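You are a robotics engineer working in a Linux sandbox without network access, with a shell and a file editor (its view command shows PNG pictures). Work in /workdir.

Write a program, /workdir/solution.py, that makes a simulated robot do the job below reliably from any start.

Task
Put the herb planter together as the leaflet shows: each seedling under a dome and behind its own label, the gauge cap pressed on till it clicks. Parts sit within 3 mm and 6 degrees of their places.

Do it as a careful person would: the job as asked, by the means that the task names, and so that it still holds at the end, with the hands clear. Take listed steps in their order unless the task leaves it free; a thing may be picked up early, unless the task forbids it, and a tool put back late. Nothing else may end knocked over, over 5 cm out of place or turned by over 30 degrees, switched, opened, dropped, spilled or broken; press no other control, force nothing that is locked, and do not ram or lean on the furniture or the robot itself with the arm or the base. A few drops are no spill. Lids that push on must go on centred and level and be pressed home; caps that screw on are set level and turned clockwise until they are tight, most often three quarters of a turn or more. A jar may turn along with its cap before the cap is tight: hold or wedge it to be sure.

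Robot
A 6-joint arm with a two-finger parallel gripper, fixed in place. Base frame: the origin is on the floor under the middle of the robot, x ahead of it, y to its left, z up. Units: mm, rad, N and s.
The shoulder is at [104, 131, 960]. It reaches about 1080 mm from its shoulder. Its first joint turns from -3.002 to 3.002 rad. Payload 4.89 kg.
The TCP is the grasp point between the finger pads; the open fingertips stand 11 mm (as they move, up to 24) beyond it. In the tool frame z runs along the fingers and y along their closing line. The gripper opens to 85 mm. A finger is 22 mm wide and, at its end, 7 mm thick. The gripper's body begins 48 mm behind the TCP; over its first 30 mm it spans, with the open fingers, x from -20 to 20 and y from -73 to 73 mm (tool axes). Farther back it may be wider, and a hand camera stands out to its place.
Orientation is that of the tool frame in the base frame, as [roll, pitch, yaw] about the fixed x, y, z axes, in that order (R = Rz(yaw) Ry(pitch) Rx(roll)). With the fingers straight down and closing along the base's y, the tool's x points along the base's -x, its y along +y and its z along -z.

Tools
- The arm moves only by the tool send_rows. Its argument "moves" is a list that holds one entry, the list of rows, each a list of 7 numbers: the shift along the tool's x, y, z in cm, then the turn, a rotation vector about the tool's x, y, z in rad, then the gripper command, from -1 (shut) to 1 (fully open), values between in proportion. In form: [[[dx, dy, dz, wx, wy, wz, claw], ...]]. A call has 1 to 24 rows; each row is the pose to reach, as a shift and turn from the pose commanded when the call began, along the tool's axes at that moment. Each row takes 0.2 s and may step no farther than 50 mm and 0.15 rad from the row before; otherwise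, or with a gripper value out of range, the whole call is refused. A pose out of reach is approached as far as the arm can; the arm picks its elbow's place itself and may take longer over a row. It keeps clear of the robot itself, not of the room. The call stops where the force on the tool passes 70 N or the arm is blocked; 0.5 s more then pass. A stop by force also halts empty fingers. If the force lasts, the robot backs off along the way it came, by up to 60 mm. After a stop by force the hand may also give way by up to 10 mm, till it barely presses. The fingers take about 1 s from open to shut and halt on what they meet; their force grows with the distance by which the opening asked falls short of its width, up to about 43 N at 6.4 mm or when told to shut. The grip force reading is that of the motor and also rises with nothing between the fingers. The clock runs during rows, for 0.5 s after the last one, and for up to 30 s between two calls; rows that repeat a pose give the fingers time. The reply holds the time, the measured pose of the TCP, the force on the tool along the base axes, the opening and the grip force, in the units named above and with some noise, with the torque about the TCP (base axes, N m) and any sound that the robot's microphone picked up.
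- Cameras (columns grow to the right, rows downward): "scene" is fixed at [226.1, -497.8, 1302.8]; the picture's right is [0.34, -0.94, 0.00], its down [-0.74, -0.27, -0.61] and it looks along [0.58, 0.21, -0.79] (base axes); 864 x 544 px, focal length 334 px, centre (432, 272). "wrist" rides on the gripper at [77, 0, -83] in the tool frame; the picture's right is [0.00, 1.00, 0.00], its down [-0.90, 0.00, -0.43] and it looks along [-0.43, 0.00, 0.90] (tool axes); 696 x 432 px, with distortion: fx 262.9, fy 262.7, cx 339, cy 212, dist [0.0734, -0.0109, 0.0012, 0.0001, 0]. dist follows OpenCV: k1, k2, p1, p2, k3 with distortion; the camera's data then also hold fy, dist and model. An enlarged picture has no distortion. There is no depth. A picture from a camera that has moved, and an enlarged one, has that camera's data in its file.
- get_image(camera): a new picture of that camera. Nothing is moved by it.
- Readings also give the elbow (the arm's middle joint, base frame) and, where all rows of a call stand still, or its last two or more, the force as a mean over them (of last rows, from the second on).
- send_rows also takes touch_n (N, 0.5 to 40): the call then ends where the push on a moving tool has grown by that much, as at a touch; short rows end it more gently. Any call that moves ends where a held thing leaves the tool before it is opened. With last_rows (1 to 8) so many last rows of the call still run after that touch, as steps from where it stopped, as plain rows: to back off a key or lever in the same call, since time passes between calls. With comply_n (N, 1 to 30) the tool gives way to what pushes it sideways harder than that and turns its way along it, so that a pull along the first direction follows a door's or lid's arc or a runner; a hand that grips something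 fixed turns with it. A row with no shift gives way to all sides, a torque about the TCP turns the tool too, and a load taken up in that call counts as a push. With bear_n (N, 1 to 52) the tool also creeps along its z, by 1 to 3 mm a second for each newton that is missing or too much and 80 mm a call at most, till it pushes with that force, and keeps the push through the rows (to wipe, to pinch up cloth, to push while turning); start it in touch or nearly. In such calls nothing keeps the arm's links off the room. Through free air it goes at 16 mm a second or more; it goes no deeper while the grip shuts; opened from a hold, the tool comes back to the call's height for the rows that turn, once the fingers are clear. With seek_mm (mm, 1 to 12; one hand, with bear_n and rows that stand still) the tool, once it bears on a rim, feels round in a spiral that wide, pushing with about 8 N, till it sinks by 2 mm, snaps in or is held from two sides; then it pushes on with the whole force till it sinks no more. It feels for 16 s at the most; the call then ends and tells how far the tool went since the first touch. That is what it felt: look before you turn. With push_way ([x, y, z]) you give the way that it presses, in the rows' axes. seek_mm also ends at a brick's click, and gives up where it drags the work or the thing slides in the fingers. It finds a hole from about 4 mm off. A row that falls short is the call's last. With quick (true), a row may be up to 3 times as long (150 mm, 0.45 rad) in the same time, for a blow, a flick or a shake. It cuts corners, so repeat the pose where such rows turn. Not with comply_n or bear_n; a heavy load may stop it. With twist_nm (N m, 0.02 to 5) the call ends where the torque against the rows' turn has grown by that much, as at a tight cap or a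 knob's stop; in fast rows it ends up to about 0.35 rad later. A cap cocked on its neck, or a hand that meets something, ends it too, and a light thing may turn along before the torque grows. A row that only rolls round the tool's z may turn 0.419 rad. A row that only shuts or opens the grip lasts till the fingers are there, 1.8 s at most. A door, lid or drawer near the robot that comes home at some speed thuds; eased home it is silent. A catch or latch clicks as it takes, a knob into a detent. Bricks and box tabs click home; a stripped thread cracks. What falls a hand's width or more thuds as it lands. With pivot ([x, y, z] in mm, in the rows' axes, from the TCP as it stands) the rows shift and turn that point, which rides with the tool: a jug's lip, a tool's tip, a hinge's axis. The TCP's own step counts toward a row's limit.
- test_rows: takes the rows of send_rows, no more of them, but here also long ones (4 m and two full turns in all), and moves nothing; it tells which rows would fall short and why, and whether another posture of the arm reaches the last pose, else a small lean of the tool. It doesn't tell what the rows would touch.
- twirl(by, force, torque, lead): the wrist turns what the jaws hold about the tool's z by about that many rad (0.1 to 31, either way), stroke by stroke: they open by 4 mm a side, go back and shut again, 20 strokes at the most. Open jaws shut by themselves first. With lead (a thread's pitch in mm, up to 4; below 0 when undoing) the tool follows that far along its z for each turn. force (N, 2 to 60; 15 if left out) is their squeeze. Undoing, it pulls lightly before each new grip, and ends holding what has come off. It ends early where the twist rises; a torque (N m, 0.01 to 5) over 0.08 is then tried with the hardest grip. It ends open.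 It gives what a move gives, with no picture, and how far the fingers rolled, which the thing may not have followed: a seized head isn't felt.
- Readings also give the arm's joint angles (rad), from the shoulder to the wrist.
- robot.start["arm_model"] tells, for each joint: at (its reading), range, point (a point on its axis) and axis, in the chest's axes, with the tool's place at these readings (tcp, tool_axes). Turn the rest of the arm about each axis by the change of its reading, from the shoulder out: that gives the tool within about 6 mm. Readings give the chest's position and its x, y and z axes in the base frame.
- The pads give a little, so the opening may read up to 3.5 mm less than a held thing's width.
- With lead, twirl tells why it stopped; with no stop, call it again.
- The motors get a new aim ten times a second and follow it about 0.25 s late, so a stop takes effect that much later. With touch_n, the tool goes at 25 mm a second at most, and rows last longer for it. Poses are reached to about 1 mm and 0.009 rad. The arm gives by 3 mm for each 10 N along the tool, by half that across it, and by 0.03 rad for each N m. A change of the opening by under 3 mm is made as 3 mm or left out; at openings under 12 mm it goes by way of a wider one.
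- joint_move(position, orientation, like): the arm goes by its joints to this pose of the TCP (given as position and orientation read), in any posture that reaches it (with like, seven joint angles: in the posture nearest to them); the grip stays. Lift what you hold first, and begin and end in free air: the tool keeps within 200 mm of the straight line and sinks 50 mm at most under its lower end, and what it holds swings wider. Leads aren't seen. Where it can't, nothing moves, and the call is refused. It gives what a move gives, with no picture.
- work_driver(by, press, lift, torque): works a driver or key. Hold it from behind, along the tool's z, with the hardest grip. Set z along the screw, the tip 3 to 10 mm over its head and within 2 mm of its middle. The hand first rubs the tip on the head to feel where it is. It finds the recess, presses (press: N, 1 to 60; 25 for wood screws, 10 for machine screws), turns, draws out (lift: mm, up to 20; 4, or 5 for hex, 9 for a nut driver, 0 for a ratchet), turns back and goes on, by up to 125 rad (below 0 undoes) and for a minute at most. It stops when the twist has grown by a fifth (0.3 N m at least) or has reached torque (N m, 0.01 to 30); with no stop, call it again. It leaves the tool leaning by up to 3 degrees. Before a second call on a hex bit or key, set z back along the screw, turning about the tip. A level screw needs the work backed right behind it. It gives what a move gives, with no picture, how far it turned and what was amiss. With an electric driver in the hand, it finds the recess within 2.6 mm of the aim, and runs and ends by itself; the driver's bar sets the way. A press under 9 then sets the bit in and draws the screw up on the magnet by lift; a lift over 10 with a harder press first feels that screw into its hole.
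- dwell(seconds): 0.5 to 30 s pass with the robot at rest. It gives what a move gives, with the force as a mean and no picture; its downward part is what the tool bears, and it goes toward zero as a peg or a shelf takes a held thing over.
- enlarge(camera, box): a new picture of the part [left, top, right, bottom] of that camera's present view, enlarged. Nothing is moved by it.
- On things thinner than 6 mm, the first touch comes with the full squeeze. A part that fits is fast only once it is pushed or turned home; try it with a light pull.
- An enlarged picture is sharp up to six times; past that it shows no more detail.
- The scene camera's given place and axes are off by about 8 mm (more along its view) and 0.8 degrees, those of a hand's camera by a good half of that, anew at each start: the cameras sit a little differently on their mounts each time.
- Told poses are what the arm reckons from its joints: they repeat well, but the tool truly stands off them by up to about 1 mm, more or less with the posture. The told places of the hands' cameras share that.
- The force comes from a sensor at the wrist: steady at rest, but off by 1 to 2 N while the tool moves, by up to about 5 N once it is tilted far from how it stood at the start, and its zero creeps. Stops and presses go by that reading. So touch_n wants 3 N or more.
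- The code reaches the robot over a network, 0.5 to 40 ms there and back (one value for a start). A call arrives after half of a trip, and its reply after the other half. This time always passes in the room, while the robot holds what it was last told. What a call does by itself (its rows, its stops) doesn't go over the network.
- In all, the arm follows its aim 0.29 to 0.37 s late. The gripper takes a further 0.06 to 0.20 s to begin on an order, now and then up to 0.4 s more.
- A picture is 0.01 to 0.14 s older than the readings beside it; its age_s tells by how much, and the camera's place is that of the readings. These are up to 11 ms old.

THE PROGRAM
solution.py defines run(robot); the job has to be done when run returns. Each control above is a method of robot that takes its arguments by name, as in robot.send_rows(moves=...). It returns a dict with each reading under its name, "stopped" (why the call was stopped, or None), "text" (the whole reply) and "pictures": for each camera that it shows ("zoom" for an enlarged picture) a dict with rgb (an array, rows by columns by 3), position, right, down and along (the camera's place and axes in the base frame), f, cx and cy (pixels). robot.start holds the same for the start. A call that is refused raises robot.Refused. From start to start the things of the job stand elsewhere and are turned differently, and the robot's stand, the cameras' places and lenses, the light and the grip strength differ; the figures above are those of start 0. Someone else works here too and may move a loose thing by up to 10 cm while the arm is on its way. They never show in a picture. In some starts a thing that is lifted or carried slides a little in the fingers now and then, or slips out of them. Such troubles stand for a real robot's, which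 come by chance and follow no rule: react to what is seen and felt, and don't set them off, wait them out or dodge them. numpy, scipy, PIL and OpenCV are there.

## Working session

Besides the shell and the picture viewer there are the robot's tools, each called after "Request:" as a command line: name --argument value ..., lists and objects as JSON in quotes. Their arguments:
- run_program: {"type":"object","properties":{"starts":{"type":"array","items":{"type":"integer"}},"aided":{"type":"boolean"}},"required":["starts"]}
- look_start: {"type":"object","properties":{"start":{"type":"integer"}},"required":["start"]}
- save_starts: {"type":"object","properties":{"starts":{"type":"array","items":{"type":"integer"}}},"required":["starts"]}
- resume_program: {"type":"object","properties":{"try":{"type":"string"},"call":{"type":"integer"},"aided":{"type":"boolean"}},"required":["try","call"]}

Start 0 reads:
time_s: 0.0
position: [475.8, 1.0, 995.7]
orientation: [3.141, 0.0, 3.141]
ft_force: [0.0, 0.0, 0.0]
torque: [0.0, 0.0, 0.0]
gripper_width: 85.2
finger_force: 0.1
joint angles: [-0.326, -0.171, 0.0, 2.11, 1.939, 1.571, -0.326]
elbow: [-5.8, 29.9, 1379.2]
chest position: [0.2, 0.0, 960.1]
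chest axes: [[1.0, 0.0, 0.0], [0.0, 1.0, 0.0], [0.0, 0.0, 1.0]]
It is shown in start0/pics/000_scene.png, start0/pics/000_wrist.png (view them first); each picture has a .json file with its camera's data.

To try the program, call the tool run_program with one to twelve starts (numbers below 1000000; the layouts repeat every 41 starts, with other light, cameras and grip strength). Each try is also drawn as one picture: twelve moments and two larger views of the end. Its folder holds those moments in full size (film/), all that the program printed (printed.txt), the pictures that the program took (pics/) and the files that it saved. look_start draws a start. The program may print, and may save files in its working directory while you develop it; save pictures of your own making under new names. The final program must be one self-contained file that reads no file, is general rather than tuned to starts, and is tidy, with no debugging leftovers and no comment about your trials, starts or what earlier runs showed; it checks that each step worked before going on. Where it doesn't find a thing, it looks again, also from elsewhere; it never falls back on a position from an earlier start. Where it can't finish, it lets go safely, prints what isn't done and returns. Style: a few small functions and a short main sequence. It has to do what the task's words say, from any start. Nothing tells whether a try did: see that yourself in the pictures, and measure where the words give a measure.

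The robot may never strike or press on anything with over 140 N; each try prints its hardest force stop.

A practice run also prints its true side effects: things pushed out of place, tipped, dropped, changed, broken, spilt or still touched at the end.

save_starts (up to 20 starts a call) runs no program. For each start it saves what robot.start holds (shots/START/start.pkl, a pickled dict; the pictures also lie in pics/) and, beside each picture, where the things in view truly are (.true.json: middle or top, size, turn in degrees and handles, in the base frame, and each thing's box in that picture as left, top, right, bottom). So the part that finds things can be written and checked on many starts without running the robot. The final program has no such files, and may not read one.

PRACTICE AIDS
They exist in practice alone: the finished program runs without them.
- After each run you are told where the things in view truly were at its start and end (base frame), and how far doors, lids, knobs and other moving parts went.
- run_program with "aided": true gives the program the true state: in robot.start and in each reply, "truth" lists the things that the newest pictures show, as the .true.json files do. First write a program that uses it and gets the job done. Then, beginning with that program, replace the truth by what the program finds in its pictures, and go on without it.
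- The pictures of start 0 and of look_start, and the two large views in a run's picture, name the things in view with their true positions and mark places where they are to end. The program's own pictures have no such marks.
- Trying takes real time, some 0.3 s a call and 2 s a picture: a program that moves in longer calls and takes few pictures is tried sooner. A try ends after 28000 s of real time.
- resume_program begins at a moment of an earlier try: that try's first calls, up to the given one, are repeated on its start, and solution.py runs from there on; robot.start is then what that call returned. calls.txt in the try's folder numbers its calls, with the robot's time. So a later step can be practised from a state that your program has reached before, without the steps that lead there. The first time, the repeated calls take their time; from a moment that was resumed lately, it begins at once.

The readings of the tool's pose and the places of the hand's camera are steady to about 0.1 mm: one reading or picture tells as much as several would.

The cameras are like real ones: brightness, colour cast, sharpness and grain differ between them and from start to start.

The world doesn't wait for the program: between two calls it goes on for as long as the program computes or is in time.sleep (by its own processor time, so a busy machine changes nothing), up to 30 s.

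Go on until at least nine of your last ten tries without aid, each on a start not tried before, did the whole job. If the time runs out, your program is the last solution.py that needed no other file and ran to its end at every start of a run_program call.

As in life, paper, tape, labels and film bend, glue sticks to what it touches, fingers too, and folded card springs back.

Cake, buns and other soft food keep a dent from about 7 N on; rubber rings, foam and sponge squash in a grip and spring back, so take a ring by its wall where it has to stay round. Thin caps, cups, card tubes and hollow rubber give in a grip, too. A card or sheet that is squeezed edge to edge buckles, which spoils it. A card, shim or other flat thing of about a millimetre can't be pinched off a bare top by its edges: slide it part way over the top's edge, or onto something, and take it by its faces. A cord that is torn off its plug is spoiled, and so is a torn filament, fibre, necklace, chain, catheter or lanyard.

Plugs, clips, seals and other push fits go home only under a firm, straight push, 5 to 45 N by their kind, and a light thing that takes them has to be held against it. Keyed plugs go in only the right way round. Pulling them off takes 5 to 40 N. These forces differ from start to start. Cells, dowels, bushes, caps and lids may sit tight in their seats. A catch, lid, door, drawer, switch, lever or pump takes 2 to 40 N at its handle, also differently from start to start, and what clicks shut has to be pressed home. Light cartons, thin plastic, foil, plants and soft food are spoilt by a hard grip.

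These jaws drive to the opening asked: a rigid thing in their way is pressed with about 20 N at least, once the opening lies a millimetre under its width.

```bash
cd /workdir; ls -laR . | head -50; cat start0/pics/*.json; nproc; free -g; python3 -c "import cv2, scipy, numpy; print(cv2.__version__, scipy.__version__, numpy.__version__)"; pip list 2>/dev/null
```

```text
.:
total 16
drwxr-xr-x  4 agent agent 4096 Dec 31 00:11 .
drwxr-xr-x 22 root  root  4096 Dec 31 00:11 ..
drwxr-xr-x  2 agent agent 4096 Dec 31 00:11 pics
drwxr-xr-x  3 agent agent 4096 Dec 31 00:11 start0

./pics:
total 8
drwxr-xr-x 2 agent agent 4096 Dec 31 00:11 .
drwxr-xr-x 4 agent agent 4096 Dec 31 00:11 ..

./start0:
total 12
drwxr-xr-x 3 agent agent 4096 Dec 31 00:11 .
drwxr-xr-x 4 agent agent 4096 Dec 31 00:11 ..
drwxr-xr-x 2 agent agent 4096 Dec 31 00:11 pics

./start0/pics:
total 1244
drwxr-xr-x 2 agent agent   4096 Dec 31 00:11 .
drwxr-xr-x 3 agent agent   4096 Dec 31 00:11 ..
-rw-r--r-- 1 agent agent    196 Jan  1  1970 000_scene.json
-rw-r--r-- 1 agent agent 755650 Jan  1  1970 000_scene.png
-rw-r--r-- 1 agent agent    268 Jan  1  1970 000_wrist.json
-rw-r--r-- 1 agent agent 496479 Jan  1  1970 000_wrist.png
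{"position": [226.1, -497.8, 1302.8], "right": [0.3365, -0.9417, 0.0], "down": [-0.7435, -0.2657, -0.6137], "along": [0.5779, 0.2065, -0.7896], "f": 333.7, "cx": 432.0, "cy": 272.0, "age_s": 0.08}{"position": [399.5, 0.4, 1078.2], "right": [-0.001, 1.0, 0.0013], "down": [0.9028, 0.0004, 0.4301], "along": [0.4301, 0.0016, -0.9028], "f": 262.9, "cx": 339.0, "cy": 212.0, "fy": 262.7, "dist": [0.0734, -0.0109, 0.0012, 0.0001, 0], "model": "radial", "age_s": 0.025}2
               total        used        free      shared  buff/cache   available
Mem:               3           0           3           0           0           3
Swap:              0           0           0
4.12.0 1.16.1 2.3.5
```

View /workdir/start0/pics/000_scene.png

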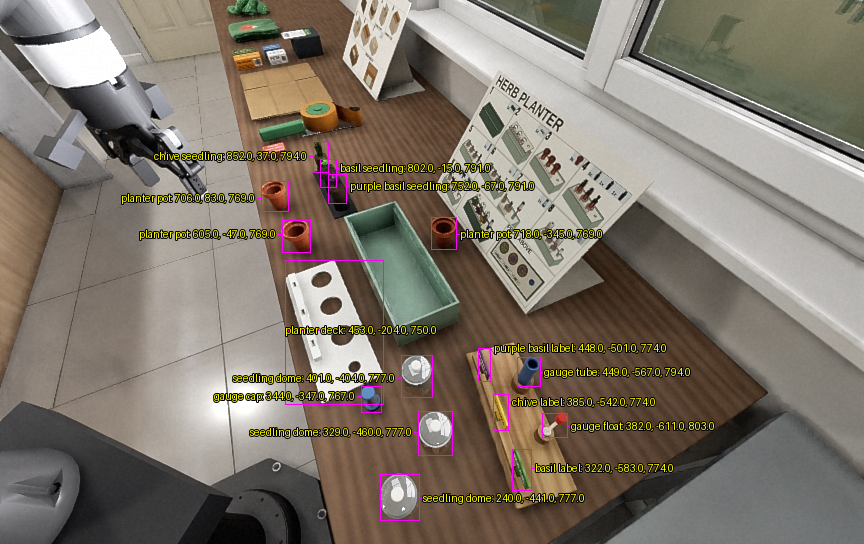

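View /workdir/start0/pics/000_wrist.png

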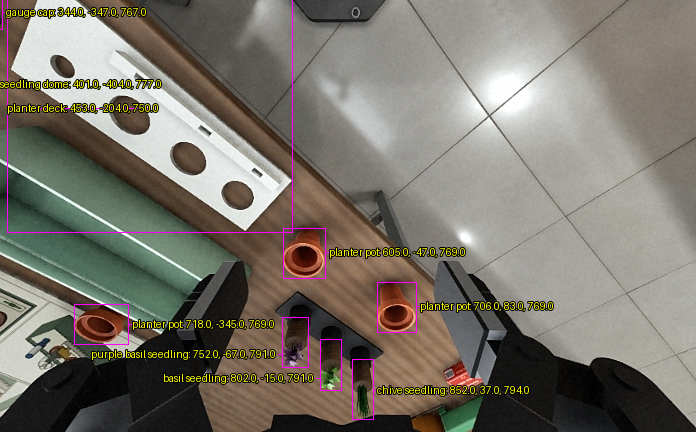

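Request:
save_starts --starts '[0,1,2,3,4,5,6,7,8,9,10,11,12,13,14,15,16,17,18,19]'

```text
shots/0: start.pkl, pics/000_scene.true.json, pics/000_wrist.true.json
shots/1: start.pkl, pics/000_scene.true.json, pics/000_wrist.true.json
shots/2: start.pkl, pics/000_scene.true.json, pics/000_wrist.true.json
shots/3: start.pkl, pics/000_scene.true.json, pics/000_wrist.true.json
shots/4: start.pkl, pics/000_scene.true.json, pics/000_wrist.true.json
shots/5: start.pkl, pics/000_scene.true.json, pics/000_wrist.true.json
shots/6: start.pkl, pics/000_scene.true.json, pics/000_wrist.true.json
shots/7: start.pkl, pics/000_scene.true.json, pics/000_wrist.true.json
shots/8: start.pkl, pics/000_scene.true.json, pics/000_wrist.true.json
shots/9: start.pkl, pics/000_scene.true.json, pics/000_wrist.true.json
shots/10: start.pkl, pics/000_scene.true.json, pics/000_wrist.true.json
shots/11: start.pkl, pics/000_scene.true.json, pics/000_wrist.true.json
shots/12: start.pkl, pics/000_scene.true.json, pics/000_wrist.true.json
shots/13: start.pkl, pics/000_scene.true.json, pics/000_wrist.true.json
shots/14: start.pkl, pics/000_scene.true.json, pics/000_wrist.true.json
shots/15: start.pkl, pics/000_scene.true.json, pics/000_wrist.true.json
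shots/16: start.pkl, pics/000_scene.true.json, pics/000_wrist.true.json
shots/17: start.pkl, pics/000_scene.true.json, pics/000_wrist.true.json
shots/18: start.pkl, pics/000_scene.true.json, pics/000_wrist.true.json
shots/19: start.pkl, pics/000_scene.true.json, pics/000_wrist.true.json
```

Request:
look_start --start 1

```text
time_s: 0.0
position: [535.4, -243.5, 1097.2]
orientation: [-3.14, 0.0, 3.14]
ft_force: [0.0, 0.0, 0.0]
torque: [0.0, 0.0, 0.0]
gripper_width: 85.3
finger_force: 0.1
joint angles: [-0.726, 0.065, 0.0, 1.621, 1.686, 1.573, -0.726]
elbow: [84.9, -13.2, 1384.1]
chest position: [-0.2, -0.2, 960.1]
chest axes: [[1.0, -0.0002, 0.0], [0.0002, 1.0, 0.0], [0.0, 0.0, 1.0]]
pictures: runs/002_start1/pics/000_scene.png, runs/002_start1/pics/000_wrist.png
```

```bash
cd /workdir; ls -R shots/0 runs; cat shots/0/pics/000_scene.true.json; echo; cat shots/0/pics/000_wrist.true.json; python3 -c "
import pickle
s=pickle.load(open('shots/0/start.pkl','rb'))
for k,v in s.items():
    if k!='pictures': print(k, v)
for k,v in s['pictures'].items():
    print(k,{a:(b if a!='rgb' else b.shape) for a,b in v.items()})
"
```

```text
runs:
002_start1

runs/002_start1:
pics

runs/002_start1/pics:
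000_scene.json
000_scene.png
000_wrist.json
000_wrist.png

shots/0:
pics
start.pkl

shots/0/pics:
000_scene.json
000_scene.png
000_scene.true.json
000_wrist.json
000_wrist.png
000_wrist.true.json
{"time_s": 0.0, "things": [{"name": "planter deck", "centre": [453.0, -204.0, 750.0], "size": [286.0, 106.0, 20.0], "yaw": -134.0, "tilt": 0, "foot_top_z": [740.0, 760.0], "box": [285, 260, 383, 404]}, {"name": "planter pot", "centre": [706.0, 83.0, 769.0], "size": [54.0, 54.0, 58.0], "yaw": 31.0, "tilt": 0, "foot_top_z": [740.0, 798.0], "box": [261, 181, 288, 211]}, {"name": "basil seedling", "centre": [802.0, -15.0, 791.0], "size": [36.0, 34.0, 92.0], "yaw": -134.0, "tilt": 0, "foot_top_z": [745.0, 837.0], "box": [320, 159, 336, 187]}, {"name": "basil label", "centre": [322.0, -583.0, 774.0], "size": [46.0, 3.0, 48.0], "yaw": -147.0, "tilt": 0, "foot_top_z": [750.0, 798.0], "box": [512, 449, 531, 490]}, {"name": "seedling dome", "centre": [401.0, -404.0, 777.0], "size": [47.0, 47.0, 75.0], "yaw": -148.0, "tilt": 0, "foot_top_z": [740.0, 815.0], "box": [401, 355, 432, 397]}, {"name": "planter pot", "centre": [605.0, -47.0, 769.0], "size": [54.0, 54.0, 58.0], "yaw": -144.0, "tilt": 0, "foot_top_z": [740.0, 798.0], "box": [282, 220, 310, 252]}, {"name": "purple basil seedling", "centre": [752.0, -67.0, 791.0], "size": [36.0, 34.0, 92.0], "yaw": -134.0, "tilt": 0, "foot_top_z": [745.0, 837.0], "box": [328, 174, 346, 203]}, {"name": "purple basil label", "centre": [448.0, -501.0, 774.0], "size": [46.0, 3.0, 48.0], "yaw": -147.0, "tilt": 0, "foot_top_z": [750.0, 798.0], "box": [478, 348, 490, 381]}, {"name": "seedling dome", "centre": [329.0, -460.0, 777.0], "size": [47.0, 47.0, 75.0], "yaw": -133.0, "tilt": 0, "foot_top_z": [740.0, 815.0], "box": [418, 411, 452, 455]}, {"name": "planter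 pot", "centre": [718.0, -345.0, 769.0], "size": [54.0, 54.0, 58.0], "yaw": 99.0, "tilt": 0, "foot_top_z": [740.0, 798.0], "box": [431, 217, 456, 249]}, {"name": "chive seedling", "centre": [852.0, 37.0, 794.0], "size": [33.0, 33.0, 98.0], "yaw": -134.0, "tilt": 0, "foot_top_z": [745.0, 843.0], "box": [313, 141, 328, 172]}, {"name": "chive label", "centre": [385.0, -542.0, 774.0], "size": [46.0, 3.0, 48.0], "yaw": -147.0, "tilt": 0, "foot_top_z": [750.0, 798.0], "box": [493, 394, 508, 430]}, {"name": "seedling dome", "centre": [240.0, -441.0, 777.0], "size": [47.0, 47.0, 75.0], "yaw": -131.0, "tilt": 0, "foot_top_z": [740.0, 815.0], "box": [380, 474, 419, 520]}, {"name": "gauge tube", "centre": [449.0, -567.0, 794.0], "size": [20.0, 20.0, 88.0], "yaw": -147.0, "tilt": 0, "foot_top_z": [750.0, 838.0], "box": [517, 357, 540, 386]}, {"name": "gauge float", "centre": [382.0, -611.0, 803.0], "size": [11.0, 11.0, 106.0], "yaw": -147.0, "tilt": 0, "foot_top_z": [750.0, 856.0], "box": [542, 413, 567, 437]}, {"name": "gauge cap", "centre": [344.0, -347.0, 767.0], "size": [26.0, 26.0, 54.0], "yaw": -137.0, "tilt": 0, "foot_top_z": [740.0, 794.0], "box": [361, 386, 381, 412]}]}
{"time_s": 0.0, "things": [{"name": "planter deck", "centre": [453.0, -204.0, 750.0], "size": [286.0, 106.0, 20.0], "yaw": -134.0, "tilt": 0, "foot_top_z": [740.0, 760.0], "box": [7, -19, 292, 232]}, {"name": "planter pot", "centre": [706.0, 83.0, 769.0], "size": [54.0, 54.0, 58.0], "yaw": 31.0, "tilt": 0, "foot_top_z": [740.0, 798.0], "box": [377, 282, 416, 332]}, {"name": "basil seedling", "centre": [802.0, -15.0, 791.0], "size": [36.0, 34.0, 92.0], "yaw": -134.0, "tilt": 0, "foot_top_z": [745.0, 837.0], "box": [320, 339, 341, 390]}, {"name": "basil label", "centre": [322.0, -583.0, 774.0], "size": [46.0,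 3.0, 48.0], "yaw": -147.0, "tilt": 0, "foot_top_z": [750.0, 798.0]}, {"name": "seedling dome", "centre": [401.0, -404.0, 777.0], "size": [47.0, 47.0, 75.0], "yaw": -148.0, "tilt": 0, "foot_top_z": [740.0, 815.0], "box": [-33, 64, -12, 102]}, {"name": "planter pot", "centre": [605.0, -47.0, 769.0], "size": [54.0, 54.0, 58.0], "yaw": -144.0, "tilt": 0, "foot_top_z": [740.0, 798.0], "box": [283, 228, 325, 278]}, {"name": "purple basil seedling", "centre": [752.0, -67.0, 791.0], "size": [36.0, 34.0, 92.0], "yaw": -134.0, "tilt": 0, "foot_top_z": [745.0, 837.0], "box": [282, 317, 308, 367]}, {"name": "purple basil label", "centre": [448.0, -501.0, 774.0], "size": [46.0, 3.0, 48.0], "yaw": -147.0, "tilt": 0, "foot_top_z": [750.0, 798.0]}, {"name": "seedling dome", "centre": [329.0, -460.0, 777.0], "size": [47.0, 47.0, 75.0], "yaw": -133.0, "tilt": 0, "foot_top_z": [740.0, 815.0]}, {"name": "planter pot", "centre": [718.0, -345.0, 769.0], "size": [54.0, 54.0, 58.0], "yaw": 99.0, "tilt": 0, "foot_top_z": [740.0, 798.0], "box": [74, 304, 128, 344]}, {"name": "chive seedling", "centre": [852.0, 37.0, 794.0], "size": [33.0, 33.0, 98.0], "yaw": -134.0, "tilt": 0, "foot_top_z": [745.0, 843.0], "box": [352, 359, 373, 419]}, {"name": "chive label", "centre": [385.0, -542.0, 774.0], "size": [46.0, 3.0, 48.0], "yaw": -147.0, "tilt": 0, "foot_top_z": [750.0, 798.0]}, {"name": "seedling dome", "centre": [240.0, -441.0, 777.0], "size": [47.0, 47.0, 75.0], "yaw": -131.0, "tilt": 0, "foot_top_z": [740.0, 815.0]}, {"name": "gauge tube", "centre": [449.0, -567.0, 794.0], "size": [20.0, 20.0, 88.0], "yaw": -147.0, "tilt": 0, "foot_top_z": [750.0, 838.0]}, {"name": "gauge float", "centre": [382.0, -611.0, 803.0], "size": [11.0, 11.0, 106.0], "yaw": -147.0, "tilt": 0, "foot_top_z": [750.0, 856.0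]}, {"name": "gauge cap", "centre": [344.0, -347.0, 767.0], "size": [26.0, 26.0, 54.0], "yaw": -137.0, "tilt": 0, "foot_top_z": [740.0, 794.0], "box": [-36, -7, 2, 29]}]}stopped None
text time_s: 0.0
position: [475.8, 1.0, 995.7]
orientation: [3.141, 0.0, 3.141]
ft_force: [0.0, 0.0, 0.0]
torque: [0.0, 0.0, 0.0]
gripper_width: 85.2
finger_force: 0.1
joint angles: [-0.326, -0.171, 0.0, 2.11, 1.939, 1.571, -0.326]
elbow: [-5.8, 29.9, 1379.2]
chest position: [0.2, 0.0, 960.1]
chest axes: [[1.0, 0.0, 0.0], [0.0, 1.0, 0.0], [0.0, 0.0, 1.0]]
time_s 0.0
position [475.8, 1.0, 995.7]
orientation [3.141, 0.0, 3.141]
ft_force [0.0, 0.0, 0.0]
torque [0.0, 0.0, 0.0]
gripper_width 85.2
finger_force 0.1
joint angles [-0.326, -0.171, 0.0, 2.11, 1.939, 1.571, -0.326]
elbow [-5.8, 29.9, 1379.2]
chest position [0.2, 0.0, 960.1]
chest axes [[1.0, 0.0, 0.0], [0.0, 1.0, 0.0], [0.0, 0.0, 1.0]]
arm_model {'at': [-0.32585, -0.17017, 0.0, 2.10923, 1.93889, 1.57045, -0.32585], 'range': [[-2.96706, 2.96706], [-1.65806, 1.95477], [0.0, 0.0], [0.03491, 2.86234], [-1.15192, 4.76475], [-2.96706, 2.96706], [-3.05433, 3.05433]], 'point': [[60.0, 0.0, 0.0], [104.2, 130.7, 0.0], [104.2, 130.7, 0.0], [-6.0, 29.7, 418.9], [340.5, -87.4, 277.7], [381.2, 32.9, 277.7], [475.9, 0.9, 177.7]], 'axis': [[0.0, 0.0, 1.0], [0.3202, 0.9474, 0.0], [0.0, 0.0, 0.0], [0.3202, 0.9474, 0.0], [-0.3202, -0.9474, 0.0], [-0.9474, 0.3202, 0.0002], [0.0, 0.0004, -1.0]], 'slides': [False, False, False, False, False, False, False], 'tcp': [475.9, 1.0, 35.7], 'tool_axes': [[-1.0, 0.0001, 0.0], [0.0001, 1.0, 0.0004], [0.0, 0.0004, -1.0]]}
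scene {'position': array([ 226.1, -497.8, 1302.8]), 'right': array([ 0.3365, -0.9417,  0.    ]), 'down': array([-0.7435, -0.2657, -0.6137]), 'along': array([ 0.5779,  0.2065, -0.7896]), 'f': 333.7, 'cx': 432.0, 'cy': 272.0, 'age_s': 0.08, 'rgb': (544, 864, 3)}
wrist {'position': array([3.9950e+02, 4.0000e-01, 1.0782e+03]), 'right': array([-0.001 ,  1.    ,  0.0013]), 'down': array([9.028e-01, 4.000e-04, 4.301e-01]), 'along': array([ 0.4301,  0.0016, -0.9028]), 'f': 262.9, 'cx': 339.0, 'cy': 212.0, 'fy': 262.7, 'dist': array([ 0.0734, -0.0109,  0.0012,  0.0001,  0.    ]), 'model': 'radial', 'age_s': 0.025, 'rgb': (432, 696, 3)}
```

View /workdir/runs/002_start1/pics/000_scene.png

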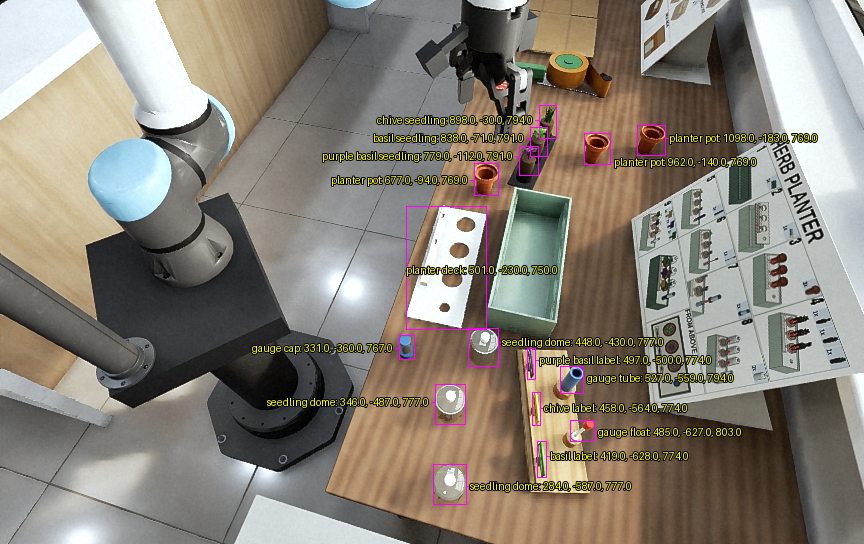

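Request:
save_starts --starts '[20,21,22,23,24,25,26,27,28,29,30]'

```text
shots/20: start.pkl, pics/000_scene.true.json, pics/000_wrist.true.json
shots/21: start.pkl, pics/000_scene.true.json, pics/000_wrist.true.json
shots/22: start.pkl, pics/000_scene.true.json, pics/000_wrist.true.json
shots/23: start.pkl, pics/000_scene.true.json, pics/000_wrist.true.json
shots/24: start.pkl, pics/000_scene.true.json, pics/000_wrist.true.json
shots/25: start.pkl, pics/000_scene.true.json, pics/000_wrist.true.json
shots/26: start.pkl, pics/000_scene.true.json, pics/000_wrist.true.json
shots/27: start.pkl, pics/000_scene.true.json, pics/000_wrist.true.json
shots/28: start.pkl, pics/000_scene.true.json, pics/000_wrist.true.json
shots/29: start.pkl, pics/000_scene.true.json, pics/000_wrist.true.json
shots/30: start.pkl, pics/000_scene.true.json, pics/000_wrist.true.json
```

```bash
cd /workdir; mkdir -p tmp; cat > mont.py <<'E'
import pickle,numpy as np,cv2,sys
def load(i): return pickle.load(open(f'shots/{i}/start.pkl','rb'))
for n,ids in enumerate([range(2,8),range(8,14),range(14,20),range(20,26)]):
    ims=[load(i)['pictures']['scene']['rgb'] for i in ids]
    m=np.vstack([np.hstack(ims[k:k+2]) for k in (0,2,4)])
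    cv2.imwrite(f'tmp/m{n}.png',m[...,::-1])
import json
for i in range(31):
    s=load(i);p=s['pictures']['scene'];w=s['pictures']['wrist']
    t=json.load(open(f'shots/{i}/pics/000_scene.true.json'))['things']
    d=[x for x in t if x['name']=='planter deck']
    print(i,s['position'],p['position'],p['f'],w['f'],len(t),d[0]['centre'],d[0]['yaw'],d[0]['size'], s['chest position'])
E
python3 mont.py
```

```text
0 [475.8, 1.0, 995.7] [ 226.1 -497.8 1302.8] 333.7 262.9 16 [453.0, -204.0, 750.0] -134.0 [286.0, 106.0, 20.0] [0.2, 0.0, 960.1]
1 [535.4, -243.5, 1097.2] [ 222.9 -644.9 1462.4] 427.9 262.9 16 [501.0, -230.0, 750.0] -133.0 [286.0, 106.0, 20.0] [-0.2, -0.2, 960.1]
2 [543.9, 144.5, 1079.4] [ 400.  -496.7 1461.2] 289.5 262.9 16 [650.0, -251.0, 750.0] -134.0 [286.0, 106.0, 20.0] [-0.2, -0.2, 960.1]
3 [195.0, -551.0, 1083.9] [ 222.6 -645.5 1302. ] 363.9 262.9 16 [636.0, -187.0, 750.0] -134.0 [286.0, 106.0, 20.0] [0.2, 0.0, 959.8]
4 [576.3, 26.0, 1075.3] [ 404.2 -646.4 1462.3] 312.4 262.9 16 [529.0, -287.0, 750.0] -139.0 [286.0, 106.0, 20.0] [0.1, -0.1, 959.7]
5 [360.6, -262.6, 1061.9] [ 225.5 -499.1 1462.3] 375.5 262.9 16 [623.0, -183.0, 750.0] -134.0 [286.0, 106.0, 20.0] [-0.1, -0.0, 959.9]
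6 [364.3, -329.3, 1004.5] [ 223.  -646.4 1461.8] 384.2 262.9 16 [500.0, -240.0, 750.0] -130.0 [286.0, 106.0, 20.0] [0.1, -0.0, 959.9]
7 [132.7, -417.1, 1013.6] [ 224.2 -646.6 1462.2] 444.4 262.9 16 [436.0, -224.0, 750.0] -145.0 [286.0, 106.0, 20.0] [0.1, 0.1, 960.0]
8 [139.9, -506.9, 1050.9] [ 398.4 -645.3 1461.9] 345.3 262.9 16 [520.0, -286.0, 750.0] -132.0 [286.0, 106.0, 20.0] [-0.0, 0.0, 960.1]
9 [508.0, -333.3, 1003.9] [ 400.7  491.3 1305.3] 414.4 262.9 16 [452.0, -218.0, 750.0] -132.0 [286.0, 106.0, 20.0] [-0.0, -0.0, 960.0]
10 [195.2, -575.0, 1005.5] [ 398.5 -643.5 1463. ] 321.5 262.9 16 [596.0, -133.0, 750.0] -135.0 [286.0, 106.0, 20.0] [-0.0, 0.0, 960.2]
11 [557.0, 65.1, 1029.4] [  57.1 -648.4 1463.6] 423.2 262.9 16 [554.0, -341.0, 750.0] -136.0 [286.0, 106.0, 20.0] [-0.1, -0.0, 960.1]
12 [296.9, -549.3, 1058.1] [ 402.4 -502.5 1461.3] 328.1 262.9 16 [571.0, -213.0, 750.0] -135.0 [286.0, 106.0, 20.0] [-0.1, -0.1, 960.0]
13 [604.3, -116.5, 1022.9] [ 226.9 -649.6 1463.3] 406.7 262.9 16 [606.0, -295.0, 750.0] -137.0 [286.0, 106.0, 20.0] [0.1, 0.0, 959.8]
14 [500.2, -161.8, 1097.9] [ 399.6 -645.3 1301.8] 289.5 262.9 16 [582.0, -217.0, 750.0] -136.0 [286.0, 106.0, 20.0] [0.0, -0.0, 960.1]
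15 [232.0, -556.8, 996.2] [ 225.5 -649.3 1302.3] 374.0 262.9 16 [637.0, -253.0, 750.0] 42.0 [286.0, 106.0, 20.0] [-0.1, -0.1, 960.0]
16 [447.5, -156.8, 1098.8] [ 226.9 -648.3 1303.4] 289.5 262.9 16 [598.0, -207.0, 750.0] -139.0 [286.0, 106.0, 20.0] [-0.0, -0.0, 960.0]
17 [454.6, -21.5, 1029.4] [  58.1 -648.9 1304.7] 342.1 262.9 16 [580.0, -322.0, 750.0] -136.0 [286.0, 106.0, 20.0] [-0.1, -0.2, 960.1]
18 [575.4, 2.4, 1040.3] [ 403.9 -497.  1461.9] 389.5 262.9 16 [673.0, -156.0, 750.0] -137.0 [286.0, 106.0, 20.0] [-0.0, -0.1, 960.2]
19 [546.1, -103.5, 1100.4] [ 224.4 -645.1 1462.9] 385.4 262.9 16 [500.0, -234.0, 750.0] -137.0 [286.0, 106.0, 20.0] [-0.3, -0.0, 960.2]
20 [362.9, -241.5, 1055.6] [ 224.9 -498.2 1302. ] 416.2 262.9 16 [555.0, -268.0, 750.0] 41.0 [286.0, 106.0, 20.0] [0.2, -0.1, 959.9]
21 [218.8, -589.7, 1033.1] [ 397.7 -644.2 1462.7] 289.5 262.9 16 [631.0, -261.0, 750.0] -129.0 [286.0, 106.0, 20.0] [-0.1, -0.1, 960.0]
22 [506.5, -342.5, 1084.9] [ 226.1  644.4 1464.7] 435.1 262.9 16 [536.0, -149.0, 750.0] -86.0 [286.0, 106.0, 20.0] [0.1, 0.1, 960.0]
23 [486.4, -258.9, 1046.5] [ 405.5 -500.5 1462.2] 318.2 262.9 16 [600.0, -209.0, 750.0] -130.0 [286.0, 106.0, 20.0] [-0.1, 0.1, 960.0]
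24 [400.5, -467.3, 1027.3] [ 399.6 -645.  1462. ] 289.5 262.9 16 [596.0, -286.0, 750.0] -128.0 [286.0, 106.0, 20.0] [-0.1, -0.2, 959.9]
25 [424.7, -480.9, 1048.0] [ 400.1  490.7 1466.2] 428.0 262.9 16 [483.0, -256.0, 750.0] -139.0 [286.0, 106.0, 20.0] [-0.0, -0.1, 959.9]
26 [577.2, 121.6, 1013.4] [ 404.2 -501.2 1301.7] 289.5 262.9 16 [594.0, -280.0, 750.0] -141.0 [286.0, 106.0, 20.0] [-0.1, -0.0, 960.0]
27 [631.4, -14.9, 1038.8] [ 225.7 -497.8 1302.7] 305.9 262.9 16 [489.0, -278.0, 750.0] -135.0 [286.0, 106.0, 20.0] [0.1, -0.1, 960.0]
28 [370.0, -483.8, 1053.9] [ 400.2 -645.1 1462. ] 432.6 262.9 16 [580.0, -228.0, 750.0] -142.0 [286.0, 106.0, 20.0] [-0.1, 0.1, 960.1]
29 [309.9, -457.7, 1093.9] [ 402.6 -646.9 1461.5] 368.0 262.9 16 [554.0, -235.0, 750.0] -130.0 [286.0, 106.0, 20.0] [-0.1, 0.1, 960.1]
30 [468.9, -116.4, 1061.6] [ 225.4 -644.6 1304. ] 391.1 262.9 16 [649.0, -168.0, 750.0] -136.0 [286.0, 106.0, 20.0] [0.1, 0.0, 959.9]
```

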